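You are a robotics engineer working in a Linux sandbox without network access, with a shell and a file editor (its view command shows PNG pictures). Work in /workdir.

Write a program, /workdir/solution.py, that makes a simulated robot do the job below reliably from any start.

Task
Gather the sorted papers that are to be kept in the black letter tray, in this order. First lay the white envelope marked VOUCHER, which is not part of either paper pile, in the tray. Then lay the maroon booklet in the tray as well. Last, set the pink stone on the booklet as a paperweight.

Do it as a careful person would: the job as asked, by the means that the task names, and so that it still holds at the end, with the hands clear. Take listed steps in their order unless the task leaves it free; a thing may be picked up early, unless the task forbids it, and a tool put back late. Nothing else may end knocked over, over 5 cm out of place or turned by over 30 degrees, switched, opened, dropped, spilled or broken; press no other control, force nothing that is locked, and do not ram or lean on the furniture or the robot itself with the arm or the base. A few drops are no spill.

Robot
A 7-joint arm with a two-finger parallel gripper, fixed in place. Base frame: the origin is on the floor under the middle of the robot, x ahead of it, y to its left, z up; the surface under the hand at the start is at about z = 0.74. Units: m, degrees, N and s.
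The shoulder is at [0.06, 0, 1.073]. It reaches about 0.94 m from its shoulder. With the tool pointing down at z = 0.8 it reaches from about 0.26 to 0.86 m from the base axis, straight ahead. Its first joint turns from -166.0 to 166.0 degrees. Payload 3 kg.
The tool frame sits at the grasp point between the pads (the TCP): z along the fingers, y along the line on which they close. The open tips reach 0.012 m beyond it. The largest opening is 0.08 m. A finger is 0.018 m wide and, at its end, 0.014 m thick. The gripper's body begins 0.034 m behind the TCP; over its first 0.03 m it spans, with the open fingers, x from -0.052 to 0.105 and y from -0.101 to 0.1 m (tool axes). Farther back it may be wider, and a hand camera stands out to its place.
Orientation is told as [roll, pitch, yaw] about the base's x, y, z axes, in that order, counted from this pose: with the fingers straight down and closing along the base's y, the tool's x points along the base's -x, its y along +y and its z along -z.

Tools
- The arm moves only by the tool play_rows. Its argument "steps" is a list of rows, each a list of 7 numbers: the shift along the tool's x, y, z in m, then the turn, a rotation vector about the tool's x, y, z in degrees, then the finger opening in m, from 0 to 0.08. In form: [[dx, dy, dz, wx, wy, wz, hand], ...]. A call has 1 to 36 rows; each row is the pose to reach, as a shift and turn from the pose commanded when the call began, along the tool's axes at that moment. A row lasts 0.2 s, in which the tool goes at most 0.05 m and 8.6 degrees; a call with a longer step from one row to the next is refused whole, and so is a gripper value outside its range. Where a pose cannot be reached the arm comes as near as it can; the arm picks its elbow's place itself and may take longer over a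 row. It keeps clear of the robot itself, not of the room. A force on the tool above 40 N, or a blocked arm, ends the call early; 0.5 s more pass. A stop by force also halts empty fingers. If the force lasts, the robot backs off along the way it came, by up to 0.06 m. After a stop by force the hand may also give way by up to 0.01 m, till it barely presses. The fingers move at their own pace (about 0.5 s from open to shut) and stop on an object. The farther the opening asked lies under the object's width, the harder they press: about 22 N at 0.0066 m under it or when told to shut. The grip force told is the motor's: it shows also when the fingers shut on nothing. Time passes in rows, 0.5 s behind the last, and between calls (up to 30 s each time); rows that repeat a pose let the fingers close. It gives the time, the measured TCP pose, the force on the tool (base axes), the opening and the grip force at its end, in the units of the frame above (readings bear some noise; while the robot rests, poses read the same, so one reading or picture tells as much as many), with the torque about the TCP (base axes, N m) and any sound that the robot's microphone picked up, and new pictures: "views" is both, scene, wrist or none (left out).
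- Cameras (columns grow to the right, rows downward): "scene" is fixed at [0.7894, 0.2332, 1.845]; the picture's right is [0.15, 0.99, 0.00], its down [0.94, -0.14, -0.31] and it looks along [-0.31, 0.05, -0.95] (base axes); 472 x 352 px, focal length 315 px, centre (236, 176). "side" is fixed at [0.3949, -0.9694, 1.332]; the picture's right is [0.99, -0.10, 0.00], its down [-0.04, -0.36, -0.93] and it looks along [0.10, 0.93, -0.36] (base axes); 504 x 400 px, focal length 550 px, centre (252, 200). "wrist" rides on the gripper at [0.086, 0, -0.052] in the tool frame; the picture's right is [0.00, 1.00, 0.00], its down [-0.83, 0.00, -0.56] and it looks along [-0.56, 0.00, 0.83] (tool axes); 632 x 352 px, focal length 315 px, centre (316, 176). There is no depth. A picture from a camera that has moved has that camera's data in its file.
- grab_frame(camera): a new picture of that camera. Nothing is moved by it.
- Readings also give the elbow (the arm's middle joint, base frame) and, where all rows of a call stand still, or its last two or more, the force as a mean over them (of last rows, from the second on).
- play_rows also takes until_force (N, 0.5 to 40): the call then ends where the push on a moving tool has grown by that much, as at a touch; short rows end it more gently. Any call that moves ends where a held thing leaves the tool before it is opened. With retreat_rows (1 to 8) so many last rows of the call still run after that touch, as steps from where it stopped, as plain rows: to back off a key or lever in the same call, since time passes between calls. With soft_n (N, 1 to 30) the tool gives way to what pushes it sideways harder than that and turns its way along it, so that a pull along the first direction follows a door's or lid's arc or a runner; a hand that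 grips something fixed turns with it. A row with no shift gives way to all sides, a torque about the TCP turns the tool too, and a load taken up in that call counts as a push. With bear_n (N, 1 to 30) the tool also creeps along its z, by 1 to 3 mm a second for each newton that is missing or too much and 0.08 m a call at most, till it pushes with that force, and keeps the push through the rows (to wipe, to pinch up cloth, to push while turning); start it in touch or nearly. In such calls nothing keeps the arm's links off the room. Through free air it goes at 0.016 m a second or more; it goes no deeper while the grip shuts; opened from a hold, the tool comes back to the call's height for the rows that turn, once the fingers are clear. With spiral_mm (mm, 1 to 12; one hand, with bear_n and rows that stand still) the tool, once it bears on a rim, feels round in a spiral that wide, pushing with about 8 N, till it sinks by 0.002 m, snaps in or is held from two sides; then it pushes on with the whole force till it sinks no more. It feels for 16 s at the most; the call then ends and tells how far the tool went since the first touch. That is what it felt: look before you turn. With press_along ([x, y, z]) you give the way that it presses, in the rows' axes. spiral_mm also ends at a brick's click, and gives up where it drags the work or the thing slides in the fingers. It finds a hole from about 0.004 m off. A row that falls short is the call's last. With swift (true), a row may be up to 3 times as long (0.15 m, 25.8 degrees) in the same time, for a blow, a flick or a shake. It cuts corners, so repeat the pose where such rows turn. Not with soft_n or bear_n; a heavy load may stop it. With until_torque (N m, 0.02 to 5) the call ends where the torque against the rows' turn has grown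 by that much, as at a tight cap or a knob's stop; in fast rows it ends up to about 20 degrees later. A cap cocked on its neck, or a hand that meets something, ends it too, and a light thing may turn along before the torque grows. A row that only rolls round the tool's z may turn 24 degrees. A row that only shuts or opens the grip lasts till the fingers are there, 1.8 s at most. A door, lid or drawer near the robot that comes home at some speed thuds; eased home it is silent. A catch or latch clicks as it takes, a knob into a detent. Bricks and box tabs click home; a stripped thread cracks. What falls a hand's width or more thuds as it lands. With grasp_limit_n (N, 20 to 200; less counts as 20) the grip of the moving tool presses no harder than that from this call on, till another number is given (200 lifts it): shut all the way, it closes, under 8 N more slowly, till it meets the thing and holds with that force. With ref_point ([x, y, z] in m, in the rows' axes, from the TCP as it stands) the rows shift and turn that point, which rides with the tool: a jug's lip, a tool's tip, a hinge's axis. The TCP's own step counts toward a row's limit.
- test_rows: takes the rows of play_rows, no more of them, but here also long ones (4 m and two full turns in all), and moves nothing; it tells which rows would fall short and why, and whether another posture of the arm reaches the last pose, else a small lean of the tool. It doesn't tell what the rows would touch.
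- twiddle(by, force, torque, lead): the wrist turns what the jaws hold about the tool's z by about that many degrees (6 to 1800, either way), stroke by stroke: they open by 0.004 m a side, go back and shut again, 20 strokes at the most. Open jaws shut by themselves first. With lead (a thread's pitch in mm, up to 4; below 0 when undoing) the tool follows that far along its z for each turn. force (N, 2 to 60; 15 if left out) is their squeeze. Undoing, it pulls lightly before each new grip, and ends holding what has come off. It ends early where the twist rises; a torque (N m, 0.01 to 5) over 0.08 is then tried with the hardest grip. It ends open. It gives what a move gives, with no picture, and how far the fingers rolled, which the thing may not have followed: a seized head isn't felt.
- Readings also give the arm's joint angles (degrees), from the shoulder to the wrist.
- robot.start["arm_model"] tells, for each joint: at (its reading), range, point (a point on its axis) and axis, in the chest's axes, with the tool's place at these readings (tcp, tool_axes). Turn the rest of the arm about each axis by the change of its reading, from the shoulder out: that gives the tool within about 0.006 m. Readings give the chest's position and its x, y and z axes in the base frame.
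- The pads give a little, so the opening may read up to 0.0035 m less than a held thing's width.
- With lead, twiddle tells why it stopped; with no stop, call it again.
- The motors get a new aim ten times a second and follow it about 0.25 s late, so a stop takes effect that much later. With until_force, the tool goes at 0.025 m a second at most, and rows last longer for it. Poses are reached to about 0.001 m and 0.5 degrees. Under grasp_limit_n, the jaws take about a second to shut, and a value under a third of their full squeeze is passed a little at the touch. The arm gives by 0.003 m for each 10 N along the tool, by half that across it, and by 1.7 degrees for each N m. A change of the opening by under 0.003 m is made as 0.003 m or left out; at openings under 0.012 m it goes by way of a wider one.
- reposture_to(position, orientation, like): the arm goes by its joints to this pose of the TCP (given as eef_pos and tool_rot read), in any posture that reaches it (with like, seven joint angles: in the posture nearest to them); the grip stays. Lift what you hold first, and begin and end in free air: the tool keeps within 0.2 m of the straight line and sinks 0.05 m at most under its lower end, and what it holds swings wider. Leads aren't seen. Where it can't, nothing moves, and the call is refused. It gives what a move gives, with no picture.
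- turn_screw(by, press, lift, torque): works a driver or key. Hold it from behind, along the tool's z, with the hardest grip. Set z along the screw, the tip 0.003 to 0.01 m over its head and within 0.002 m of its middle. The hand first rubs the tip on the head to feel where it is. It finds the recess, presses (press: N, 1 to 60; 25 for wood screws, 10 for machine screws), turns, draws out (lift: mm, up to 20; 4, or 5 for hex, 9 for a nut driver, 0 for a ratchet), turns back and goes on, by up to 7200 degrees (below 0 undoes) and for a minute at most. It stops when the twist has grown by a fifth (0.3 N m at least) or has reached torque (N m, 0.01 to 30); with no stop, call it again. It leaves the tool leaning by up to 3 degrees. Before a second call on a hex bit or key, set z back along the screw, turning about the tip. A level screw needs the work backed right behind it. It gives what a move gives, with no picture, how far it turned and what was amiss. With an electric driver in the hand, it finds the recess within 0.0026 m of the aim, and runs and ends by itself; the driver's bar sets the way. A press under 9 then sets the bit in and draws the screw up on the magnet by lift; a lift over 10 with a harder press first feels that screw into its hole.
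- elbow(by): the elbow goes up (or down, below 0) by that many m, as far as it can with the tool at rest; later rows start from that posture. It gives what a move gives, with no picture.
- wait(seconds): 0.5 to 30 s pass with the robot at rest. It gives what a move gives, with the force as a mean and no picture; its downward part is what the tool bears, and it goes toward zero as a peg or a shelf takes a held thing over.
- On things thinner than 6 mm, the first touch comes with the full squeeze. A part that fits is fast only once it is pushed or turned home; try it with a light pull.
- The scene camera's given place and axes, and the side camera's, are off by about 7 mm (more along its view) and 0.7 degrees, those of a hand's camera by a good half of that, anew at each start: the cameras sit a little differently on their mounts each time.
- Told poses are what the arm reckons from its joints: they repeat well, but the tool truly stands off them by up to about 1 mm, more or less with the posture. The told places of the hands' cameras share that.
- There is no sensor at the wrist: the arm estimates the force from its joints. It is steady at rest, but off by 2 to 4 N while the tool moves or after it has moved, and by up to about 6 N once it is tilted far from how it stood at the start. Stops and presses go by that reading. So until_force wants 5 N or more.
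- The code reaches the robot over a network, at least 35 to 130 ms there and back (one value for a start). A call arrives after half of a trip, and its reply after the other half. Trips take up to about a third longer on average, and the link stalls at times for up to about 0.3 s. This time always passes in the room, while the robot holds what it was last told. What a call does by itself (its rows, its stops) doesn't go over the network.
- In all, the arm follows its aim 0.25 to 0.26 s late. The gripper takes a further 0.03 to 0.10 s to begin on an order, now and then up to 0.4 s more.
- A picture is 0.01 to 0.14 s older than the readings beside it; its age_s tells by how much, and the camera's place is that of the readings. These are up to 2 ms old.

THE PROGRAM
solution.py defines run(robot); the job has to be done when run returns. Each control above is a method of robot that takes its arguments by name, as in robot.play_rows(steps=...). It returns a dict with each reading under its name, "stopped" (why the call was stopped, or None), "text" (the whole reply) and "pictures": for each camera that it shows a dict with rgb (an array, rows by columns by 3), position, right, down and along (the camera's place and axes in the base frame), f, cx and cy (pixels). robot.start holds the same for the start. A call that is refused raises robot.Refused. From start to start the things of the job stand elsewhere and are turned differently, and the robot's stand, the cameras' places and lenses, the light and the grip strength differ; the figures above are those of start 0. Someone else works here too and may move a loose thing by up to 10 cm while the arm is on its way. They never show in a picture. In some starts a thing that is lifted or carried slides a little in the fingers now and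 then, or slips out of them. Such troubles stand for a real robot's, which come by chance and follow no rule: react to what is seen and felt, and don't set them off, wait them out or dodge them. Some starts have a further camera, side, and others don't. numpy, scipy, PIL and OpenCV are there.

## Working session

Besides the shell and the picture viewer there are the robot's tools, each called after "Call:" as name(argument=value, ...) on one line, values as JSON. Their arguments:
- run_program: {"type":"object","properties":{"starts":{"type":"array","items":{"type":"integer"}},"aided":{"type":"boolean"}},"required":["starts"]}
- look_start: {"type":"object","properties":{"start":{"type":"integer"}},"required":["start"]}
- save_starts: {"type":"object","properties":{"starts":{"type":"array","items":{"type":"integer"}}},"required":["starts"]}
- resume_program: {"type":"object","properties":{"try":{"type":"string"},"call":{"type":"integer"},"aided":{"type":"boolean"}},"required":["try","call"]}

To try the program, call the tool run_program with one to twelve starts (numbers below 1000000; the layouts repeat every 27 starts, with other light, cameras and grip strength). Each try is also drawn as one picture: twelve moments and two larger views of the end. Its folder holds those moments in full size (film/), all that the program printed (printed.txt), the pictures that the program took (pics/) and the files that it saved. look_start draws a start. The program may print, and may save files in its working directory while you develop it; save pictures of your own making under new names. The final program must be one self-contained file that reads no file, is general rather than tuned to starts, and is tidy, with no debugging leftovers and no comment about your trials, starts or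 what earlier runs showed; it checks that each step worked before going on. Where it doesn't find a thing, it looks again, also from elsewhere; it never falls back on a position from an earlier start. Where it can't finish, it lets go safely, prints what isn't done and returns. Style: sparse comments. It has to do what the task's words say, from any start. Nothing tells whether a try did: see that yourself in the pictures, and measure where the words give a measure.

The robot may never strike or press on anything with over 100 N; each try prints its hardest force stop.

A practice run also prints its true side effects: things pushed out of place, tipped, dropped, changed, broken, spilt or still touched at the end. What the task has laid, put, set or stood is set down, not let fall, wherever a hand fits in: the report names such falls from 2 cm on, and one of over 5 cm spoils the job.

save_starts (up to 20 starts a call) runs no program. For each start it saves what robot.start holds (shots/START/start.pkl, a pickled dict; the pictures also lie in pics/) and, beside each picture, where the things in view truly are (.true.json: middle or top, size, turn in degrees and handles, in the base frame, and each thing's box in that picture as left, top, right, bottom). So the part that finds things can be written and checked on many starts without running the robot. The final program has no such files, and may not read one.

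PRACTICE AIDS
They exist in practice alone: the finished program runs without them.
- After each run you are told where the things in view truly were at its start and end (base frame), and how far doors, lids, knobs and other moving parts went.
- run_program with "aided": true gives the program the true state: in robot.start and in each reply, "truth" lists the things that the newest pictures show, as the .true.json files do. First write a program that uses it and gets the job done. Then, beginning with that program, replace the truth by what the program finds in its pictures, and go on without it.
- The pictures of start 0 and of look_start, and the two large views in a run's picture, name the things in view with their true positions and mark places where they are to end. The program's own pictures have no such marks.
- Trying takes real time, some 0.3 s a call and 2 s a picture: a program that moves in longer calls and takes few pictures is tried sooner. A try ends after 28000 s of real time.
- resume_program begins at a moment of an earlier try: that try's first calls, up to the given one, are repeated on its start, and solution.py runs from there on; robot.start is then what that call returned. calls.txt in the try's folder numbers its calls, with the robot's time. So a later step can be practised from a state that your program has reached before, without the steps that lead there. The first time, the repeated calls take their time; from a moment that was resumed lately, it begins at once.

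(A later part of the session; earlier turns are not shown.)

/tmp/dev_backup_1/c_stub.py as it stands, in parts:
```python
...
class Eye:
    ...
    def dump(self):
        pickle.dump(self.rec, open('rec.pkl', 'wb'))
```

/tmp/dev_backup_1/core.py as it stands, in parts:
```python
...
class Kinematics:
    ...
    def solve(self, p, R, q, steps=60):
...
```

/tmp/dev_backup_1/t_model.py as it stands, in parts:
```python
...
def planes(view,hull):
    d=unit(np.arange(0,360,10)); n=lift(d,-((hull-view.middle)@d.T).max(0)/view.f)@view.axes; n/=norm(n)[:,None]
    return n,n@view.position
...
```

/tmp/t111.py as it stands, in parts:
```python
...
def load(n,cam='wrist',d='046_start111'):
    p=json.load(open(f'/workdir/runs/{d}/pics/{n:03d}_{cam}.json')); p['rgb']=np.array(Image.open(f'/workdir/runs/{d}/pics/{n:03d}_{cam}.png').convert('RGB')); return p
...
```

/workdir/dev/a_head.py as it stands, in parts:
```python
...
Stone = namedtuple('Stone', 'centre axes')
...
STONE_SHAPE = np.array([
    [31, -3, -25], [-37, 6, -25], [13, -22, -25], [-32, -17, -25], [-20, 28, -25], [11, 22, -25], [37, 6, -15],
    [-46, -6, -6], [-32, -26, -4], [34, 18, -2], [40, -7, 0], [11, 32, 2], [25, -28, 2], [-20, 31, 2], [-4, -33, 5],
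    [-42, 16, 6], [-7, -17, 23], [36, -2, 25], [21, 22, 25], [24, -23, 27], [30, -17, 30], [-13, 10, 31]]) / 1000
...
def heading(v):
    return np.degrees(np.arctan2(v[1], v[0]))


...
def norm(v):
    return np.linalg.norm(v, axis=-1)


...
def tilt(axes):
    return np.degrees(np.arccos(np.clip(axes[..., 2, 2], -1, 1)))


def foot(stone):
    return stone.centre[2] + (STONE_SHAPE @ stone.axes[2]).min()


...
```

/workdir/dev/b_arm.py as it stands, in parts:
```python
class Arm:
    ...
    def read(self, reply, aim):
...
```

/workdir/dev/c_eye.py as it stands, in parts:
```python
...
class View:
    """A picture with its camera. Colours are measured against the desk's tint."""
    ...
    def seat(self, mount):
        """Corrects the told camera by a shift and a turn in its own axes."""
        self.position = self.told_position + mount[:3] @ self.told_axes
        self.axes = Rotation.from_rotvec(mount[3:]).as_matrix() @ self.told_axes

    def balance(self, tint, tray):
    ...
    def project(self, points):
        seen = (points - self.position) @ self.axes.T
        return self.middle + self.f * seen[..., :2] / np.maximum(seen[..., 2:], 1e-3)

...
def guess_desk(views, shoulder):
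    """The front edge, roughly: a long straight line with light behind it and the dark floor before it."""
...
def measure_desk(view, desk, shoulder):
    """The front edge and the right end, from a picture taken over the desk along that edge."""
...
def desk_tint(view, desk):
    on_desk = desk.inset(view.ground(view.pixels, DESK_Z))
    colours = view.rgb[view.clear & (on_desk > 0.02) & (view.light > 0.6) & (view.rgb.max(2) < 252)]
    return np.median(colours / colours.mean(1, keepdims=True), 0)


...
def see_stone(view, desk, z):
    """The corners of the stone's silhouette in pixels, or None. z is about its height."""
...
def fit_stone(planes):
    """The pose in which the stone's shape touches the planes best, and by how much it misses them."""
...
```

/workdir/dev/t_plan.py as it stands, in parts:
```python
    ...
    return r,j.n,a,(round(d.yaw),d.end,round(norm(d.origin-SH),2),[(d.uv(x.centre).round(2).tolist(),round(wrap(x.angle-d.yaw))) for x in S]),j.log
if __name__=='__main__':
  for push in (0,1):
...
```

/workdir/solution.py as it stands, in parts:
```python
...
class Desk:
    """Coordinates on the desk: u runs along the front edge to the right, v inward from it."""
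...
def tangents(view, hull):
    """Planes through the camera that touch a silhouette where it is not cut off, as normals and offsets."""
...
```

```bash
cd /workdir && grep -v -E "find booklet|find_tray|feel" runs/074_start207/log.txt | cut -c1-170 | head -150
```

```text
 find_stone -> [-0.213  0.346] foot 0.740 tilt 152 err [0.6 0.9 2.2] 3 pics 4 #25
   plan [  0.371   0.607   0.775 -15.      5.     30.798] [  0.654   0.088   0.773 -15.    -10.     30.798]
     ~ stone [0.    0.    0.085] 0 z 0.849 tilt 149 #37
     ~ stone [ 0.288 -0.517 -0.003] -5 z 0.846 tilt 137 #38
     ~ stone [ 0.001  0.001 -0.082] 2 z 0.764 tilt 138 #39
   carry_stone [  0.654   0.088   0.773 -15.    -10.     30.798] -> True w 0.0616 q [ 26.  36. -17. 124. -13.   8.  -4.] #39
   ~ stone [-0.002  0.002 -0.001] 1 z 0.763 tilt 136 #40
 move_stone [-0.213  0.346] foot 0.740 tilt 152 -> True w 0.0796 q [ 30.  24. -19. 130. -15.  14.  -3.] #41
 find_stone -> [0.354 0.191] foot 0.740 tilt 158 err [0.6 0.5 2. ] 22 pics 4 #59
   plan [ 0.659  0.094  0.772 15.    10.    36.799] [  0.654   0.089   0.771 -15.     -5.     36.799]
     ~ stone [0.    0.    0.025] 0 z 0.788 tilt 136 #72
     ~ stone [ 0.    -0.007  0.003] -18 z 0.791 tilt 105 #73
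     ~ stone [-0.001  0.    -0.016] 5 z 0.775 tilt 108 #74
   carry_stone [  0.654   0.089   0.771 -15.     -5.     36.799] -> True w 0.0666 q [ 28.  36. -18. 122.  -6.  13. -16.] #74
   ~ stone [ 0.016  0.001 -0.01 ] 16 z 0.765 tilt 145 #75
   ~ stone [-0.005 -0.004 -0.002] -6 z 0.763 tilt 136 #76
 move_stone [0.354 0.191] foot 0.740 tilt 158 -> True w 0.0801 q [ 33.  25. -22. 127.  -9.  19. -14.] #76
 find_stone -> [0.368 0.191] foot 0.740 tilt 155 err [-0.   0.5  2.4] 19 pics 3 #96
   plan [ 0.668  0.083  0.772 15.     5.    32.722] [  0.654   0.089   0.771 -15.     -5.     32.722]
     ~ stone [-0.001  0.     0.024] 0 z 0.787 tilt 136 #106
     ~ stone [-0.01   0.001  0.003] -15 z 0.79 tilt 110 #107
     ~ stone [-0.001  0.001 -0.017] 3 z 0.773 tilt 113 #108
   carry_stone [  0.654   0.089   0.771 -15.     -5.     32.722] -> True w 0.0655 q [ 30.  37. -20. 121.  -3.  14. -14.] #108
   ~ stone [ 0.012 -0.001 -0.008] 13 z 0.765 tilt 132 #109
   ~ stone [ 0.001 -0.005 -0.002] -1 z 0.763 tilt 136 #110
 move_stone [0.368 0.191] foot 0.740 tilt 155 -> True w 0.0796 q [ 35.  26. -24. 126.  -7.  21. -11.] #110
 find_stone -> [0.372 0.189] foot 0.740 tilt 155 err [0.3 0.5 2.3] 19 pics 6 #131
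   plan [ 0.669  0.079  0.772 15.     5.    32.332] [  0.654   0.089   0.771 -15.     -5.     32.332]
     ~ stone [-0.001  0.     0.025] 0 z 0.788 tilt 136 #144
     ~ stone [-0.009  0.007  0.003] -13 z 0.791 tilt 109 #145
     ~ stone [-0.001  0.001 -0.018] 3 z 0.773 tilt 111 #146
   carry_stone [  0.654   0.089   0.771 -15.     -5.     32.332] -> True w 0.0666 q [ 30.  37. -20. 121.  -4.  14. -13.] #146
   ~ stone [ 0.013  0.    -0.007] 14 z 0.766 tilt 141 #147
   ~ stone [-0.005 -0.005 -0.003] -7 z 0.763 tilt 136 #148
 move_stone [0.372 0.189] foot 0.740 tilt 155 -> True w 0.0796 q [ 35.  26. -24. 126.  -7.  20. -11.] #148
 find_stone -> [0.368 0.188] foot 0.740 tilt 154 err [ 0.3 -0.4  2. ] 18 pics 5 #168
   plan [ 0.666  0.082  0.772 15.     0.    29.568] [  0.654   0.089   0.771 -15.     -5.     29.568]
     ~ stone [0.    0.    0.025] 0 z 0.788 tilt 136 #179
     ~ stone [-0.009  0.005  0.003] -10 z 0.791 tilt 112 #180
     ~ stone [ 0.    -0.001 -0.019] 3 z 0.772 tilt 113 #181
   carry_stone [  0.654   0.089   0.771 -15.     -5.     29.568] -> True w 0.066 q [ 34.  38. -23. 121.   2.  15. -14.] #181
   ~ stone [ 0.006 -0.004 -0.006] 9 z 0.766 tilt 129 #182
   ~ stone [ 0.001 -0.007 -0.003] -3 z 0.763 tilt 136 #183
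 move_stone [0.368 0.188] foot 0.740 tilt 154 -> True w 0.0801 q [ 40.  28. -28. 125.  -2.  21. -11.] #183
 find_stone -> [0.371 0.182] foot 0.740 tilt 155 err [0.4 0.2 1.9] 19 pics 6 #203
   plan [ 0.664  0.075  0.772 15.     5.    28.991] [  0.654   0.089   0.771 -15.     -5.     28.991]
     ~ stone [0.    0.    0.025] 0 z 0.788 tilt 136 #213
     ~ stone [-0.006  0.011  0.002] -13 z 0.79 tilt 109 #214
     ~ stone [ 0.     0.    -0.016] 1 z 0.774 tilt 110 #215
   carry_stone [  0.654   0.089   0.771 -15.     -5.     28.991] -> True w 0.0668 q [ 30.  37. -20. 121.  -5.  16.  -9.] #215
   ~ stone [ 0.009 -0.003 -0.01 ] 8 z 0.764 tilt 136 #216
 move_stone [0.371 0.182] foot 0.740 tilt 155 -> True w 0.0798 q [ 35.  26. -23. 125.  -8.  22.  -7.] #217
 find_stone -> [0.368 0.189] foot 0.740 tilt 156 err [-0.4  0.4  2.6] 20 pics 6 #239
   plan [ 0.666  0.082  0.773 20.     0.    23.616] [  0.654   0.09    0.772 -15.    -10.     23.616]
     ~ stone [-0.001  0.     0.025] 0 z 0.788 tilt 136 #251
     ~ stone [-0.01   0.003  0.002] -18 z 0.79 tilt 108 #252
     ~ stone [ 0.     0.001 -0.016] 2 z 0.774 tilt 109 #253
   carry_stone [  0.654   0.09    0.772 -15.    -10.     23.616] -> True w 0.0668 q [ 38.  38. -26. 123.   8.  11. -12.] #253
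   ~ stone [ 0.009 -0.005 -0.009] 11 z 0.765 tilt 131 #254
   ~ stone [-0.001 -0.004 -0.002] -3 z 0.763 tilt 136 #255
 move_stone [0.368 0.189] foot 0.740 tilt 156 -> True w 0.0798 q [ 46.  28. -33. 128.   4.  16.  -8.] #255
 find_stone -> [0.367 0.178] foot 0.740 tilt 164 err [-0.9  1.  12.9] 28 pics 4 #275
   plan [  0.664   0.08    0.786 -25.     35.      8.023] [  0.653   0.082   0.787  25.    -20.     18.023]
   stone_still_there -> False  #280
 move_stone [0.367 0.178] foot 0.740 tilt 164 -> False w 0.0798 q [ 16.  61.   2.  56. -21. 100.   5.] #280
 find_stone -> [0.371 0.183] foot 0.740 tilt 158 err [ 0.  -0.1  2.5] 22 pics 4 #292
   plan [  0.664   0.076   0.774 -20.     10.    191.115] [  0.655   0.091   0.773  15.     20.    171.115]
     ~ stone [0.    0.    0.025] 0 z 0.788 tilt 136 #302
     ~ stone [-0.009  0.01   0.004] -45 z 0.792 tilt 106 #303
     ~ stone [ 0.    -0.001 -0.018] 4 z 0.774 tilt 108 #304
   carry_stone [  0.655   0.091   0.773  15.     20.    171.115] -> True w 0.0679 q [  34.   38.  -24.  121.  -31.   14. -123.] #304
   ~ stone [ 0.007 -0.007 -0.007] 23 z 0.767 tilt 126 #305
   ~ stone [-0.009 -0.009 -0.004] -12 z 0.763 tilt 136 #306
 move_stone [0.371 0.183] foot 0.740 tilt 158 -> True w 0.0798 q [  37.   27.  -25.  126.  -33.   21. -122.] #306
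 find_stone -> [0.368 0.17 ] foot 0.740 tilt 150 err [0.2 0.1 1.9] 14 pics 5 #325
   plan [ 0.657  0.068  0.774 15.    25.    -4.481] [  0.658   0.09    0.774 -20.     25.     -4.481]
     ~ stone [0.    0.    0.025] 0 z 0.788 tilt 136 #338
     ~ stone [0.004 0.016 0.005] 9 z 0.793 tilt 113 #339
     ~ stone [-0.002  0.001 -0.022] 2 z 0.771 tilt 114 #340
   carry_stone [  0.658   0.09    0.774 -20.     25.     -4.481] -> True w 0.0655 q [ 20.  51. -10.  85.  -5.  74.  15.] #340
   ~ stone [ 0.001 -0.008 -0.005] 6 z 0.766 tilt 130 #341
   ~ stone [-0.002 -0.006 -0.003] -2 z 0.763 tilt 136 #342
 move_stone [0.368 0.17 ] foot 0.740 tilt 150 -> True w 0.0801 q [ 21.  51. -10.  74.  -5.  84.  14.] #342
 find_stone -> [0.363 0.169] foot 0.740 tilt 167 err [-0.4  1.5 11.4] 31 pics 5 #361
   plan [  0.652   0.076   0.784  25.    -15.    172.9  ] [  0.654   0.093   0.785 -25.     40.     82.9  ]
   stone_still_there -> False  #370
 move_stone [0.363 0.169] foot 0.740 tilt 167 -> False w 0.0801 q [  17.   42.   -2.   88.  -17.   74. -153.] #370
 find_stone -> [0.363 0.169] foot 0.740 tilt 165 err [-0.3  1.6 12.6] 29 pics 3 #381
   plan [  0.655   0.076   0.786 -25.     30.    -10.112] [  0.653   0.083   0.788  25.    -20.     19.888]
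   stone_still_there -> False  #389
 move_stone [0.363 0.169] foot 0.740 tilt 165 -> False w 0.0801 q [16. 59. -5. 58. -8. 99. 17.] #389
 find_stone -> [0.363 0.169] foot 0.740 tilt 166 err [-0.4  1.6 12.3] 30 pics 5 #402
   plan [  0.652   0.075   0.785  15.    -20.    181.884] [  0.654   0.093   0.785 -25.     40.     81.884]
   stone_still_there -> False  #411
 move_stone [0.363 0.169] foot 0.740 tilt 166 -> False w 0.0801 q [  27.   43.  -19.   88.    1.   73. -174.] #411
 find_stone -> [0.363 0.169] foot 0.740 tilt 165 err [-0.3  1.5 12.7] 29 pics 3 #433
   plan [  0.655   0.076   0.786 -25.     30.    -13.099] [  0.653   0.082   0.788  25.    -20.     16.901]
   stone_still_there -> False  #438
 move_stone [0.363 0.169] foot 0.740 tilt 165 -> False w 0.0801 q [ 12.  60.   2.  56. -12. 101.  21.] #438
 find_stone -> [0.363 0.169] foot 0.740 tilt 165 err [-0.3  1.3 12.6] 29 pics 4 #451
   plan [  0.652   0.074   0.786  15.    -20.    178.88 ] [  0.653   0.093   0.785 -25.     40.     88.88 ]
   stone_still_there -> False  #459
 move_stone [0.363 0.169] foot 0.740 tilt 165 -> False w 0.0801 q [  19.   42.  -10.   87.   -5.   74. -168.] #459
 find_stone -> [0.362 0.169] foot 0.740 tilt 165 err [-0.4  1.8 12.5] 29 pics 5 #472
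   plan [  0.655   0.075   0.786 -20.     35.      1.905] [  0.653   0.082   0.787  25.    -20.     11.905]
   stone_still_there -> False  #480
 move_stone [0.362 0.169] foot 0.740 tilt 165 -> False w 0.0801 q [ 20.  62. -12.  55.  -4. 101.   4.] #480
 find_stone -> [0.363 0.169] foot 0.740 tilt 164 err [-0.3  1.6 12.9] 28 pics 3 #501
   plan [  0.655   0.076   0.787 -25.     30.    -13.1  ] [  0.653   0.082   0.788  25.    -20.     16.9  ]
   stone_still_there -> False  #508
 move_stone [0.363 0.169] foot 0.740 tilt 164 -> False w 0.0801 q [ 12.  60.   1.  56. -11. 100.  21.] #508
 find_stone -> [0.363 0.169] foot 0.740 tilt 165 err [-0.3  1.6 12.5] 29 pics 5 #520
   plan [  0.652   0.076   0.785  25.    -15.    172.893] [  0.654   0.092   0.785 -25.     35.     82.893]
   stone_still_there -> False  #527
 move_stone [0.363 0.169] foot 0.740 tilt 165 -> False w 0.0801 q [  22.   42.   -9.   88.  -13.   73. -156.] #527
 find_stone -> [0.362 0.169] foot 0.740 tilt 165 err [-0.5  1.6 12.6] 29 pics 4 #541
   plan [  0.655   0.075   0.786 -20.     35.      1.894] [  0.653   0.082   0.787  25.    -20.     11.894]
   stone_still_there -> False  #546
 move_stone [0.362 0.169] foot 0.740 tilt 165 -> False w 0.0801 q [ 21.  62. -13.  55.  -4. 101.   3.] #546
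 find_stone -> [0.363 0.169] foot 0.740 tilt 165 err [-0.3  1.7 12.7] 29 pics 3 #564
   plan [  0.655   0.072   0.788  25.    -20.    130.892] [  0.651   0.095   0.786 -25.     40.     80.892]
   stone_still_there -> False  #572
 move_stone [0.363 0.169] foot 0.740 tilt 165 -> False w 0.0801 q [   9.   53.   -5.   67.    4.   92. -131.] #572
 find_stone -> [0.363 0.169] foot 0.740 tilt 165 err [-0.3  1.6 12.5] 29 pics 6 #585
   plan [  0.655   0.076   0.786 -25.     30.    -10.105] [  0.653   0.083   0.787  25.    -20.     19.895]
   stone_still_there -> False  #590
 move_stone [0.363 0.169] foot 0.740 tilt 165 -> False w 0.0801 q [17. 59. -6. 59. -8. 99. 17.] #590
 find_stone -> [0.362 0.169] foot 0.740 tilt 164 err [-0.3  1.5 12.8] 28 pics 5 #602
   plan [  0.653   0.076   0.785  25.    -20.    169.901] [  0.654   0.092   0.785 -25.     30.     79.901]
   stone_still_there -> False  #608
 move_stone [0.362 0.169] foot 0.740 tilt 164 -> False w 0.0801 q [  28.   48.  -19.   79.   -2.   81. -162.] #608
 find_stone -> [0.363 0.169] foot 0.740 tilt 164 err [-0.2  1.6 13. ] 28 pics 6 #630
   plan [ 0.652  0.077  0.785 25.    40.    82.894] [  0.652   0.083   0.784 -20.    -20.    112.894]
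   ~ stone [-0.003  0.     0.   ] -2 z 0.763 tilt 136 #637
   ~ stone [-0.007  0.     0.   ] 0 z 0.763 tilt 136 #638
   ~ stone [-0.008  0.002  0.002] 1 z 0.765 tilt 132 #639
     ~ stone [-0.013  0.003 -0.001] 1 z 0.764 tilt 153 #640
     STOP #640 stopped in row 2: the held thing left the tool; the commanded pose is now the measured one
   carry_stone [  0.652   0.083   0.784 -20.    -20.    112.894] -> False w 0.0 q [ 16.  54.  -1.  75. -21.  92. -51.] #640
   ~ stone [-0.008  0.005 -0.001] -7 z 0.763 tilt 136 #641
 move_stone [0.363 0.169] foot 0.740 tilt 164 -> False w 0.0798 q [ 18.  60.  -1.  56. -20. 104. -54.] #642
 find_stone -> [0.331 0.152] foot 0.740 tilt 134 err [ 0.2 -0.   0.9] -2 pics 5 #653
   plan [  0.615   0.081   0.769  15.    -10.     27.382] [  0.656   0.088   0.774 -20.     35.     27.382]
     ~ stone [-0.001  0.     0.03 ] -1 z 0.794 tilt 135 #662
     ~ stone [ 0.011 -0.024 -0.031] 75 z 0.763 tilt 138 #663
     STOP #663 stopped in row 10: the held thing left the tool; the commanded pose is now the measured one
   carry_stone [  0.656   0.088   0.774 -20.     35.     27.382] -> False w 0.0 q [ 39.  44. -30. 101.   6.  58. -20.] #663
   ~ stone [ 0.    -0.001  0.   ] -1 z 0.763 tilt 136 #664
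 move_stone [0.331 0.152] foot 0.740 tilt 134 -> False w 0.0798 q [ 40.  40. -30.  97.   4.  66. -19.] #665
 find_stone -> [0.355 0.141] foot 0.740 tilt 136 err [-1.2 -0.3  0.8] -0 pics 3 #685
```

```bash
cd /workdir && ls dev && cat > dev/stoneview.py <<'E'
"""stoneview.py RUN N...: the views of the find_stone calls that ended at call N, with hulls."""
import sys, pickle, numpy as np, cv2
sys.path.insert(0, '/workdir/dev')
import importlib.util, re
src = ''.join(open('/workdir/dev/%s.py' % n).read() for n in 'a_head b_arm c_eye c_scout d_plan d_stone e_job'.split())
exec(src)
run_, base = sys.argv[1], sys.argv[2]
R0 = pickle.load(open(f'/workdir/runs/{base}/rec.pkl', 'rb'))
sv = [x for x in R0 if x['tag'] == 'survey']; st = R0[0]['reply']
sh = (np.array(st['chest position']) + st['arm_model']['point'][0])[:2]
v = View([x for x in sv if x['cam'] == 'wrist'][-1]['pic'], 0.08); mount = R0[-1]['mount']
g = guess_desk([View(x['pic'], 0.08 if x['cam'] == 'wrist' else None) for x in sv[:-1]], sh)
desk = measure_desk(v, g, sh); tint = desk_tint(v, desk); v.seat(mount); desk = measure_desk(v, desk, sh)
R = pickle.load(open(f'/workdir/runs/{run_}/rec.pkl', 'rb'))
rows = []
for N in map(int, sys.argv[3:]):
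    xs = [x for x in R if x['tag'] == 'find_stone' and N - 14 <= x['n'] <= N and x['cam'] == 'wrist']
    groups = {}
    for x in xs: groups.setdefault(tuple(x['pic']['position']), []).append(x)
    tiles = []
    for gx in groups.values():
        vs = [View(x['pic'], 0.08) for x in gx]; i = int(np.argmin([w.blown.mean() for w in vs])); w, x = vs[i], gx[i]
        w.seat(mount); w.balance(tint, None)
        c = np.array(x['T']['rose quartz stone']['centre']); hull = see_stone(w, desk, c[2])
        p = w.project(c).round().astype(int); im = np.pad(x['pic']['rgb'], ((200, 200), (200, 200), (0, 0)))[p[1] + 110:p[1] + 290, p[0] + 110:p[0] + 290]
        im = cv2.resize(im, None, fx=2, fy=2, interpolation=cv2.INTER_CUBIC)
        if hull is not None: cv2.polylines(im, [((hull - p + 90.5) * 2).astype(np.int32)], True, (0, 160, 255), 1)
        tiles.append(im)
    tiles = tiles[-3:] + [np.zeros_like(tiles[0])] * (3 - len(tiles[-3:]))
    rows.append(np.hstack(tiles))
cv2.imwrite('/workdir/dev/sv.png', np.vstack(rows)[..., ::-1])
E
python3 dev/stoneview.py 074_start207 073_start207 96 402 685
```

```text
a_head.py
arm.py
b_arm.py
build.sh
c_eye.py
c_scout.py
c_stub.py
common.py
core.py
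d_plan.py
d_stone.py
d_stone_old.txt
e_job.py
ed.py
f1.py
f_trace.py
final_072.py
hull.py
ik1.py
ik2.py
jumps.py
keep_trace.py
lib.py
m1.png
m2.png
m3.png
mkresume.py
mont.py
p1.py
q.py
r1.py
s1.py
s2.py
s3.py
s4.py
s5.py
show.py
sum.py
t1.py
t_ang.py
t_desk.py
t_fit.py
t_model.py
t_model2.py
t_model3.py
t_mount.py
t_mount2.py
t_paper.py
t_plan.py
t_right.py
t_stone.py
t_tray.py
tile.py
turns.py
v.py
x_bear.py
x_drag.py
x_end.py
x_lift.py
x_probe.py
x_res.py
x_res2.py
x_right.py
x_stone.py
x_sway.py
y_drop.py
y_weigh.py
```

View /workdir/dev/sv.png

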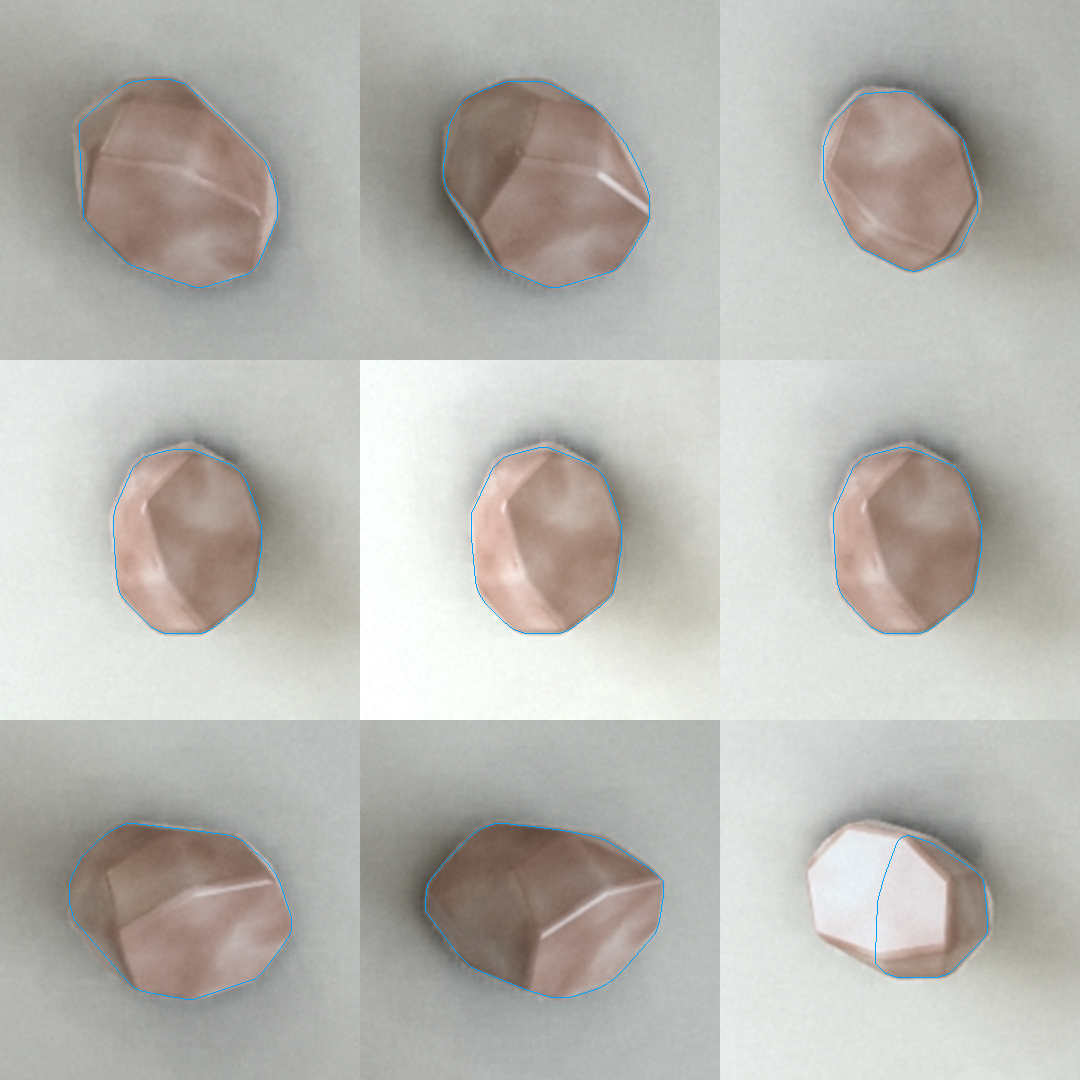

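```bash
cd /workdir && cat dev/t_stone.py | head -50; cat dev/hull.py | head -60; cat > dev/faces.py <<'E'
import numpy as np
exec(open('/workdir/dev/a_head.py').read())
from scipy.spatial import ConvexHull
H = ConvexHull(STONE_SHAPE)
for eq, s in sorted(zip(H.equations.tolist(), H.simplices.tolist()), key=lambda e: e[0][2]):
    n, d = np.array(eq[:3]), -eq[3]; P = STONE_SHAPE[s]
    b = np.linalg.solve(P.T, n * d)
    print(f'tilt {np.degrees(np.arccos(-n[2])):6.1f} way {heading(-n):7.1f} h {1000*d:5.1f} area {1e6*norm(np.cross(P[1]-P[0],P[2]-P[0]))/2:5.0f}', 'STABLE' if b.min() > 0 else '', b.round(2))
E
python3 dev/faces.py; grep -h -o -E "~ stone .* z 0.7[5-8][0-9]* tilt [0-9]+" runs/*/log.txt | awk '{print $(NF-2), $NF}' | sort | uniq -c | sort -rn | head -30
```

```text
from lib import *
for n,rec in recs(sys.argv[1]):
    r=[r for r in rec if r['tag']=='survey'][0]; D=tdesk(r['T']); tint=desk_tint(mk(r),D)
    o=[]
    for k,r in enumerate(rec):
        if r['cam']=='side' or r['tag'] in ('stoneheld','over','open'): continue
        v=mk(r); v.balance(tint if r['cam']=='wrist' else desk_tint(v,D)); t=r['T'].get('rose quartz stone')
        if t is None: continue
        c=np.array(t['centre'])
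        s=see_stone(v,D,c[2])
        if s: o.append(f"{r['tag'][:6]}{r['cam'][0]} {(D.axes@(s[0]-c)[:2]*1000).round()} {wrap(s[1]-t['yaw']-90,180):.0f} {s[2]*1e4:.0f}")
        elif r['tag'] in('stone','stonehover','final') or r['cam']=='scene': o.append(r['tag']+r['cam'][0]+' MISS')
    print(n,' | '.join(o))
from lib import *
rec=pickle.load(open('/workdir/runs/016_start58/rec.pkl','rb'))
g=np.stack(np.meshgrid(np.arange(-50,51),np.arange(-40,41),np.arange(-34,35),indexing='ij'),-1)/1000
miss=np.zeros(g.shape[:3]); ims=[]
for r in rec:
    if r['tag']!='hull': continue
    v=mk(r); v.seat(r['mount']); v.balance(np.array([1.03,1.02,0.95]))
    t=r['T']['rose quartz stone']; R=Rotation.from_euler('z',t['yaw']+90,degrees=True).as_matrix()
    P=g@R.T+t['centre']; px=v.project(P)
    c=v.project(np.array(t['centre'])); rad=v.f*0.052/norm(v.position-t['centre'])
    m=np.zeros(v.rgb.shape[:2],np.uint8); d=norm(v.pixels-c)
    m[d<rad]=cv2.GC_PR_BGD; m[(d<rad)&(v.red>0.1)&(v.red+v.blue>0.0)&(v.light>.2)]=cv2.GC_PR_FGD; m[d<rad*.42]=cv2.GC_FGD
    cv2.grabCut(r['pic']['rgb'].copy(),m,None,np.zeros((1,65)),np.zeros((1,65)),3,cv2.GC_INIT_WITH_MASK)
    m=(m&1); cs=max(cv2.findContours(m,0,1)[0],key=cv2.contourArea); h=cv2.convexHull(cs); m[:]=0; cv2.fillConvexPoly(m,h,1)
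    im=r['pic']['rgb'][:,:,::-1].copy(); cv2.polylines(im,[h],True,(0,255,0)); ims.append(cv2.getRectSubPix(im,(170,170),tuple(map(float,c))))
    miss+=1-ndimage.map_coordinates(m.astype(float),np.moveaxis(px[...,::-1],-1,0),order=1)
occ=(miss<1.6)&(g[...,2]>-.0287); np.save('/tmp/occ.npy',occ)
p=g[occ]; print('vol',occ.sum()/1e3,'com',p.mean(0)*1000,p.min(0)*1000,p.max(0)*1000)
y=np.where(occ,g[...,1],np.nan)*1000
import warnings; warnings.simplefilter('ignore')
for name,a in (('ymax',np.nanmax(y,1)),('ymin',np.nanmin(y,1))):
    print(name,'x=',list(range(-24,25,4)))
    for z in range(20,-21,-4): print('z=%3d'%z,' '.join('%4.0f'%a[50+x,34+z] for x in range(-24,25,4)))
while len(ims)%9: ims.append(ims[0]*0)
cv2.imwrite('/tmp/m.png',np.vstack([np.hstack(ims[k:k+9]) for k in range(0,len(ims),9)]))
tilt    0.0 way     0.0 h  25.0 area   327  [ 1.09  1.14 -1.23]
tilt    0.0 way     0.0 h  25.0 area   250  [ 1.64  1.83 -2.47]
tilt    0.0 way     0.0 h  25.0 area   764 STABLE [0.42 0.05 0.53]
tilt    0.0 way     0.0 h  25.0 area  1042  [ 0.44 -0.04  0.59]
tilt   44.1 way  -141.3 h  33.5 area   230 STABLE [0.1  0.24 0.67]
tilt   59.2 way    12.3 h  42.8 area   260 STABLE [0.52 0.32 0.16]
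tilt   61.8 way  -131.7 h  32.7 area   280  [-0.08  0.45  0.63]
tilt   64.6 way   136.5 h  32.9 area   391 STABLE [0.4  0.21 0.39]
tilt   66.9 way    83.7 h  28.6 area   738 STABLE [0.18 0.36 0.46]
tilt   66.9 way    83.6 h  28.6 area   322  [-0.83  0.79  1.04]
tilt   68.9 way   167.2 h  37.8 area   146  [-0.28  0.71  0.57]
tilt   69.0 way   142.8 h  33.7 area   348  [ 0.68  0.54 -0.21]
tilt   70.0 way  -101.0 h  30.8 area   454 STABLE [0.18 0.29 0.54]
tilt   72.0 way  -118.6 h  31.1 area   372 STABLE [0.14 0.41 0.45]
tilt   72.0 way   -37.7 h  39.1 area   453 STABLE [0.57 0.01 0.42]
tilt   74.2 way    98.1 h  29.5 area   430 STABLE [0.02 0.43 0.54]
tilt   75.8 way   -18.1 h  42.0 area   305  [ 0.57  0.54 -0.11]
tilt   75.8 way    36.2 h  40.9 area   257 STABLE [0.71 0.29 0.  ]
tilt   83.7 way   -88.2 h  31.2 area   421 STABLE [0.2  0.19 0.61]
tilt   84.8 way   -54.9 h  36.5 area   364 STABLE [0.2  0.76 0.04]
tilt   90.5 way  -166.5 h  37.3 area   179  [-0.11  0.69  0.43]
tilt   94.6 way   144.8 h  36.6 area   374 STABLE [0.64 0.06 0.3 ]
tilt   96.1 way  -166.0 h  36.9 area   329 STABLE [0.2  0.59 0.2 ]
tilt   97.6 way  -122.5 h  32.9 area   340 STABLE [0.22 0.14 0.64]
tilt  100.0 way   131.4 h  37.3 area   104  [ 0.27  0.81 -0.08]
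tilt  101.5 way   101.0 h  32.0 area   375 STABLE [0.1  0.25 0.65]
tilt  102.1 way   162.0 h  39.3 area   215  [-0.16  0.41  0.75]
tilt  108.3 way  -148.0 h  35.8 area   402 STABLE [0.08 0.51 0.41]
tilt  114.2 way   -88.2 h  29.7 area   391 STABLE [0.53 0.44 0.03]
tilt  125.6 way    63.0 h  28.3 area   366 STABLE [0.15 0.71 0.13]
tilt  127.0 way   -62.2 h  30.6 area   471  [ 0.61 -0.2   0.59]
tilt  127.2 way   -77.8 h  28.7 area   660 STABLE [0.4  0.32 0.27]
tilt  128.8 way    73.2 h  28.7 area   382  [-0.01  0.73  0.28]
tilt  134.0 way    30.4 h  26.5 area   450  [-0.29  0.86  0.43]
tilt  134.7 way    21.7 h  27.7 area   471  [-0.73  0.93  0.81]
tilt  134.7 way    29.2 h  26.4 area   702 STABLE [0.59 0.21 0.21]
tilt  158.6 way    60.2 h  28.1 area   430 STABLE [0.13 0.55 0.33]
tilt  159.0 way  -148.0 h  33.9 area   198  [-1.51  1.33  1.18]
tilt  159.8 way    60.9 h  28.3 area   224  [ 1.37 -0.98  0.62]
tilt  168.8 way  -127.8 h  30.4 area   731 STABLE [0.27 0.15 0.58]
     88 0.778 0
     22 0.768 0
     19 0.763 136
     10 0.772 0
      9 0.778 1
      7 0.788 136
      7 0.777 0
      6 0.774 70
      6 0.771 79
      5 0.779 2
      5 0.772 85
      4 0.782 10
      4 0.776 6
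      4 0.772 128
      4 0.772 103
      4 0.77 111
      3 0.782 11
      3 0.779 3
      3 0.777 7
      3 0.776 7
      3 0.771 2
      2 0.783 14
      2 0.783 12
      2 0.782 58
      2 0.782 12
      2 0.781 85
      2 0.781 7
      2 0.781 64
      2 0.78 4
      2 0.78 2
```

```bash
cd /workdir && cat > dev/stonedata.py <<'E'
"""Collects the planes of every find_stone in traced aided runs into /tmp/stonedata.pkl."""
import sys, pickle, glob, re, numpy as np, cv2
exec(''.join(open('/workdir/dev/%s.py' % n).read() for n in 'a_head b_arm c_eye c_scout d_plan d_stone e_job'.split()))
def setup(run):
    src = open(f'{run}/solution.py').read()
    m = re.search(r'Desk\((-?[\d.e-]+), (\[.*?\]), ([\d.]+)\)\n    s.tint, s.mount = np.array\((\[.*?\])\), np.array\((\[.*?\])\)', src)
    if m: return Desk(float(m[1]), eval(m[2]), float(m[3])), np.array(eval(m[4])), np.array(eval(m[5]))
    R0 = pickle.load(open(f'{run}/rec.pkl', 'rb'))
    sv = [x for x in R0 if x['tag'] == 'survey']; st = R0[0]['reply']
    sh = (np.array(st['chest position']) + st['arm_model']['point'][0])[:2]
    v = View([x for x in sv if x['cam'] == 'wrist'][-1]['pic'], 0.08); mount = R0[-1]['mount']
    g = guess_desk([View(x['pic'], 0.08 if x['cam'] == 'wrist' else None) for x in sv[:-1]], sh)
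    desk = measure_desk(v, g, sh); tint = desk_tint(v, desk); v.seat(mount)
    return measure_desk(v, desk, sh), tint, mount
def finds(run):
    R = pickle.load(open(f'{run}/rec.pkl', 'rb'))
    if not any('rose quartz stone' in x['T'] for x in R): return
    desk, tint, mount = setup(run)
    group = []
    for x in R + [dict(tag='end')]:
        if x['tag'] == 'find_stone':
            if x['cam'] == 'wrist': group.append(x)
        elif group:
            t = group[-1]['T'].get('rose quartz stone')
            shots = []
            for y in group:
                if shots and norm(np.subtract(shots[-1][0]['pic']['position'], y['pic']['position'])) < 0.003: shots[-1].append(y)
                else: shots.append([y])
            views = []
            for s in shots:
                w = min((View(y['pic'], 0.08) for y in s), key=lambda w: w.blown.mean()); w.seat(mount); w.balance(tint, None)
                if t and norm(w.position - t['centre']) < 0.34:
                    p = tangents(w, see_stone(w, desk, t['centre'][2]))
                    if len(p) > 24: views.append(p)
            if len(views) > 1: yield dict(run=run, n=group[-1]['n'], t=t, views=views)
            group = []
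if __name__ == '__main__':
    out = []
    for pat in sys.argv[1:]:
        for run in sorted(glob.glob(pat)):
            try: out += list(finds(run))
            except Exception as e: print(run, 'ERR', repr(e)[:80])
    pickle.dump(out, open('/tmp/stonedata.pkl', 'wb'))
    print(len(out), sorted(d['t']['tilt'] for d in out)); print(out[-1]['t'])
E
ls -d runs/*/rec.pkl | cut -d/ -f2 | cut -d_ -f1 | uniq -c | tr '\n' ' '; time python3 dev/stonedata.py 'runs/06[4689]_*' 'runs/071_*' 'runs/07[34]_*' 'runs/06[57]_*'
```

```text
      3 009       8 010       3 011      12 012      12 014       1 015       1 016       4 017       1 019       1 020       1 021       1 022       1 023      12 024       1 025       1 026       2 027       6 028       2 029      12 030      12 036       1 037       6 045       3 047       1 048      12 049      12 050      12 057       8 058       8 063       1 064       1 065       1 066       1 067       1 068       1 069       1 070       1 071       1 073       1 074 146 [0, 0, 0, 0, 0, 0, 0, 0, 0, 0, 0, 0, 0, 0, 0, 0, 0, 0, 0, 0, 0, 0, 0, 0, 0, 0, 0, 0, 0, 0, 0, 0, 0, 0, 0, 0, 0, 0, 0, 0, 0, 0, 0, 0, 0, 0, 0, 0, 0, 0, 0, 0, 0, 0, 0, 0, 0, 0, 0, 0, 0, 0, 0, 0, 0, 0, 0, 0, 0, 0, 0, 0, 0, 0, 0, 0, 0, 0, 1, 58, 58, 70, 70, 70, 72, 74, 74, 79, 79, 79, 79, 79, 79, 85, 85, 85, 85, 96, 103, 103, 103, 111, 111, 128, 128, 131, 136, 136, 136, 136, 136, 136, 136, 136, 136, 136, 136, 136, 136, 136, 136, 136, 136, 136, 136, 136, 136, 136, 136, 136, 136, 136, 136, 136, 136, 136, 136, 136, 136, 136, 136, 136, 147, 149, 175, 175]
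{'name': 'rose quartz stone', 'centre': [0.352, 0.302, 0.778], 'size': [0.066, 0.089, 0.057], 'yaw': -150.0, 'tilt': 0, 'foot_top_z': [0.749, 0.806]}
real	0m50.485s
user	0m44.158s
sys	0m1.808s
```

```bash
cd /workdir && cat > dev/t_pose.py <<'E'
import sys, pickle, numpy as np
exec(''.join(open('/workdir/dev/%s.py' % n).read() for n in 'a_head b_arm c_eye'.split()))
D = [d for d in pickle.load(open('/tmp/stonedata.pkl', 'rb')) if d['t']['tilt'] > 5]
def minima(planes, N=40000):
    normals, offsets = planes[:, :3], planes[:, 3]; pinv = np.linalg.pinv(normals)
    def ev(turns):
        room = offsets - (normals @ turns.as_matrix() @ STONE_SHAPE.T).max(2); c = room @ pinv.T
        return np.abs(room - c @ normals.T).mean(1), c
    rng = np.random.default_rng(1); turns = Rotation.from_quat(rng.normal(size=(N, 4))); miss, _ = ev(turns)
    seeds = []
    for i in np.argsort(miss)[:600]:
        if all((turns[i] * s.inv()).magnitude() > 0.45 for s in seeds): seeds.append(turns[i])
    out = []
    for s in seeds[:8]:
        for spread in (0.08, 0.04, 0.02, 0.01):
            t = Rotation.from_rotvec(np.r_[[[0, 0, 0]], rng.normal(0, spread, (200, 3))]) * s; m, c = ev(t); s = t[m.argmin()]
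        out.append((m.min(), Stone(c[m.argmin()], s.as_matrix())))
    return sorted(out, key=lambda o: o[0])
for d in D:
    P = np.vstack(d['views'][-3:]); st, miss = fit_stone(P)
    f = lambda m, s: f"{1000*m:.2f} t{tilt(s.axes):.0f}/{heading(s.axes[2]):.0f} f{1000*(foot(s)-d['t']['foot_top_z'][0]):.0f}"
    print(d['run'][5:8], d['n'], len(d['views']), 'true', d['t']['tilt'], '| now', f(miss, st), '|', ' ; '.join(f(*o) for o in minima(P)[:3]))
E
time python3 dev/t_pose.py
```

```text
066 54 3 true 136 | now 0.78 t134/34 f36 | 0.78 t134/34 f36 ; 0.90 t132/46 f35 ; 0.92 t141/36 f35
066 80 3 true 58 | now 0.73 t58/14 f18 | 0.73 t57/14 f18 ; 0.83 t56/14 f18 ; 1.02 t66/14 f16
066 200 3 true 79 | now 0.82 t83/97 f10 | 0.82 t83/97 f10 ; 1.03 t83/89 f10 ; 1.04 t80/108 f8
066 220 3 true 103 | now 0.85 t108/101 f13 | 0.85 t105/98 f15 ; 0.86 t108/102 f13 ; 0.93 t111/102 f12
066 246 3 true 74 | now 0.61 t78/148 f19 | 0.61 t78/148 f19 ; 0.61 t77/148 f19 ; 1.63 t145/-180 f12
066 316 3 true 128 | now 0.86 t126/-72 f26 | 0.86 t126/-72 f26 ; 0.87 t126/-72 f26 ; 1.05 t132/-63 f25
066 339 3 true 85 | now 0.76 t83/-84 f2 | 0.76 t83/-85 f2 ; 0.77 t87/-84 f2 ; 1.11 t90/-96 f2
068 90 4 true 111 | now 1.56 t111/-111 f11 | 1.56 t111/-111 f11 ; 1.62 t116/-109 f10 ; 1.66 t109/-118 f11
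068 115 3 true 128 | now 0.94 t131/-74 f22 | 0.94 t131/-74 f22 ; 0.96 t130/-72 f22 ; 0.98 t130/-71 f22
068 139 3 true 85 | now 0.95 t83/-86 f3 | 0.95 t83/-86 f3 ; 0.97 t88/-89 f3 ; 1.13 t87/-98 f1
068 230 3 true 131 | now 0.90 t132/-168 f14 | 0.90 t132/-168 f14 ; 1.00 t133/-172 f14 ; 1.11 t130/-164 f15
068 258 3 true 74 | now 0.69 t76/145 f20 | 0.69 t76/145 f20 ; 0.79 t75/150 f19 ; 0.88 t80/145 f19
068 349 3 true 79 | now 0.74 t78/94 f10 | 0.74 t77/94 f10 ; 0.77 t79/98 f10 ; 0.84 t74/96 f11
068 373 3 true 79 | now 0.75 t82/94 f8 | 0.75 t82/94 f8 ; 0.80 t80/99 f10 ; 0.81 t88/95 f8
069 106 3 true 175 | now 0.94 t174/-143 f4 | 0.94 t174/-143 f4 ; 0.99 t172/-113 f4 ; 1.01 t166/-122 f4
069 136 3 true 85 | now 0.89 t87/-83 f2 | 0.89 t87/-83 f2 ; 1.00 t80/-88 f2 ; 1.40 t174/-144 f2
069 167 3 true 70 | now 0.85 t74/-109 f10 | 0.85 t74/-108 f10 ; 0.94 t79/-106 f10 ; 0.96 t66/-109 f10
069 249 3 true 70 | now 1.41 t70/-98 f11 | 1.41 t70/-98 f11 ; 1.44 t72/-99 f12 ; 1.61 t73/-88 f9
069 274 3 true 111 | now 1.15 t113/-87 f12 | 1.15 t113/-86 f12 ; 1.15 t113/-86 f12 ; 1.23 t117/-81 f11
069 308 5 true 85 | now 1.38 t80/-85 f-1 | 1.38 t80/-85 f-1 ; 1.44 t80/-76 f-4 ; 1.48 t76/-81 f-4
069 339 3 true 72 | now 1.27 t72/-121 f20 | 1.27 t73/-121 f20 ; 1.38 t69/-123 f20 ; 1.41 t87/-124 f22
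069 373 3 true 70 | now 0.80 t74/-96 f11 | 0.80 t74/-96 f11 ; 0.80 t74/-96 f11 ; 1.03 t66/-96 f10
069 455 3 true 136 | now 0.77 t137/38 f35 | 0.77 t137/38 f35 ; 0.84 t135/41 f34 ; 1.42 t51/-86 f25
069 487 3 true 136 | now 1.33 t138/104 f17 | 1.33 t138/104 f17 ; 1.42 t138/47 f31 ; 1.56 t168/-20 f24
069 506 5 true 136 | now 1.18 t140/100 f18 | 1.18 t140/100 f18 ; 1.26 t138/49 f31 ; 1.34 t168/-10 f25
069 525 5 true 136 | now 1.18 t138/101 f18 | 1.18 t138/101 f18 ; 1.34 t139/49 f31 ; 1.39 t165/-12 f25
069 566 5 true 136 | now 1.15 t141/99 f19 | 1.15 t141/99 f19 ; 1.23 t137/44 f31 ; 1.31 t167/-8 f25
069 580 3 true 136 | now 1.18 t134/50 f33 | 1.18 t134/51 f33 ; 1.25 t131/56 f33 ; 1.38 t172/-53 f27
069 613 3 true 136 | now 0.98 t129/37 f31 | 0.98 t130/37 f31 ; 1.36 t149/87 f22 ; 1.43 t163/114 f19
069 644 3 true 103 | now 1.00 t101/96 f13 | 1.00 t102/96 f13 ; 1.06 t107/97 f13 ; 1.09 t104/102 f13
069 680 3 true 79 | now 1.01 t83/103 f9 | 1.01 t83/103 f9 ; 1.11 t84/109 f7 ; 1.12 t80/90 f9
071 39 3 true 79 | now 1.10 t87/101 f12 | 1.10 t86/102 f11 ; 1.10 t86/101 f12 ; 1.12 t88/98 f11
071 62 3 true 79 | now 0.95 t82/101 f10 | 0.95 t82/101 f10 ; 1.03 t79/99 f11 ; 1.23 t90/108 f7
071 180 3 true 136 | now 0.76 t136/39 f33 | 0.76 t136/39 f33 ; 0.88 t141/31 f33 ; 0.90 t126/41 f30
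071 206 3 true 136 | now 1.02 t131/36 f33 | 1.02 t130/36 f32 ; 1.11 t129/43 f31 ; 1.20 t165/115 f22
071 232 3 true 58 | now 0.73 t59/12 f17 | 0.73 t60/12 f17 ; 0.81 t56/13 f17 ; 1.25 t67/8 f15
074 25 3 true 149 | now 0.81 t152/33 f27 | 0.82 t152/33 f27 ; 0.87 t157/42 f27 ; 0.91 t157/50 f27
074 59 3 true 136 | now 1.10 t158/55 f32 | 1.10 t158/54 f32 ; 1.18 t125/36 f30 ; 1.19 t165/155 f21
074 96 3 true 136 | now 1.00 t156/45 f31 | 1.00 t156/45 f31 ; 1.07 t157/61 f32 ; 1.14 t163/44 f30
074 131 3 true 136 | now 0.99 t155/45 f31 | 0.99 t155/45 f31 ; 1.02 t153/44 f31 ; 1.04 t155/60 f31
074 168 3 true 136 | now 1.03 t154/47 f32 | 1.04 t154/48 f32 ; 1.11 t161/48 f31 ; 1.12 t161/70 f31
074 203 3 true 136 | now 1.02 t155/49 f32 | 1.02 t155/49 f32 ; 1.13 t162/40 f30 ; 1.17 t162/74 f29
074 239 3 true 136 | now 1.01 t156/45 f32 | 1.01 t156/45 f31 ; 1.07 t161/61 f32 ; 1.14 t166/40 f30
074 275 3 true 136 | now 1.07 t164/170 f22 | 1.07 t163/170 f22 ; 1.08 t154/49 f32 ; 1.10 t147/39 f33
074 292 3 true 136 | now 1.03 t159/51 f31 | 1.03 t158/51 f31 ; 1.05 t164/159 f21 ; 1.07 t165/152 f21
074 325 3 true 136 | now 1.02 t150/39 f33 | 1.02 t150/38 f33 ; 1.09 t166/150 f22 ; 1.09 t146/48 f33
074 361 3 true 136 | now 0.99 t167/160 f23 | 0.99 t167/160 f23 ; 1.06 t152/43 f32 ; 1.09 t139/39 f34
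074 381 3 true 136 | now 1.00 t165/160 f22 | 1.00 t165/158 f22 ; 1.08 t151/38 f32 ; 1.08 t140/39 f34
074 402 3 true 136 | now 1.05 t166/154 f23 | 1.05 t166/154 f22 ; 1.10 t150/36 f32 ; 1.10 t150/35 f32
074 433 3 true 136 | now 1.01 t165/164 f22 | 1.01 t165/164 f22 ; 1.08 t149/36 f32 ; 1.08 t148/37 f33
074 451 3 true 136 | now 1.04 t165/161 f22 | 1.04 t165/160 f22 ; 1.14 t142/35 f34 ; 1.16 t152/34 f31
074 472 3 true 136 | now 1.01 t165/156 f22 | 1.01 t165/155 f22 ; 1.04 t160/152 f20 ; 1.10 t139/38 f34
074 501 3 true 136 | now 0.99 t164/160 f22 | 0.99 t165/160 f22 ; 1.11 t140/39 f34 ; 1.12 t159/52 f32
074 520 3 true 136 | now 1.00 t165/155 f22 | 1.00 t165/155 f22 ; 1.09 t149/37 f33 ; 1.09 t147/37 f33
074 541 3 true 136 | now 1.06 t165/154 f22 | 1.06 t165/155 f22 ; 1.12 t159/54 f32 ; 1.13 t149/37 f33
074 564 3 true 136 | now 1.01 t165/157 f22 | 1.01 t165/157 f22 ; 1.08 t145/36 f33 ; 1.08 t144/36 f33
074 585 3 true 136 | now 1.04 t165/158 f22 | 1.03 t165/159 f22 ; 1.13 t144/35 f34 ; 1.15 t159/49 f32
074 602 3 true 136 | now 1.00 t164/163 f22 | 1.00 t164/161 f22 ; 1.10 t140/40 f33 ; 1.12 t159/53 f32
074 630 3 true 136 | now 1.03 t164/158 f22 | 1.03 t165/157 f22 ; 1.09 t151/35 f32 ; 1.11 t145/36 f33
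074 653 3 true 136 | now 1.07 t134/39 f35 | 1.07 t134/39 f35 ; 1.11 t129/40 f33 ; 1.16 t165/147 f22
074 685 3 true 136 | now 3.25 t131/140 f15 | 3.25 t131/141 f14 ; 3.25 t131/141 f14 ; 3.48 t83/159 f24
074 721 3 true 103 | now 0.93 t102/95 f14 | 0.93 t102/95 f14 ; 1.07 t112/106 f10 ; 1.12 t101/87 f14
065 21 3 true 147 | now 1.00 t150/37 f29 | 1.00 t150/37 f29 ; 1.03 t162/68 f26 ; 1.04 t146/37 f30
065 40 3 true 136 | now 0.94 t133/35 f35 | 0.94 t133/35 f36 ; 0.99 t165/128 f23 ; 0.99 t139/36 f35
065 59 3 true 136 | now 0.97 t166/135 f23 | 0.97 t166/135 f23 ; 1.01 t139/39 f34 ; 1.01 t130/36 f33
065 90 3 true 175 | now 1.11 t168/-168 f1 | 1.11 t168/-168 f1 ; 1.15 t165/-162 f1 ; 1.20 t172/167 f2
065 118 3 true 96 | now 1.12 t98/141 f16 | 1.12 t98/141 f16 ; 1.60 t132/-170 f8 ; 1.62 t45/-9 f12
real	1m10.203s
user	1m13.775s
sys	0m9.067s
```

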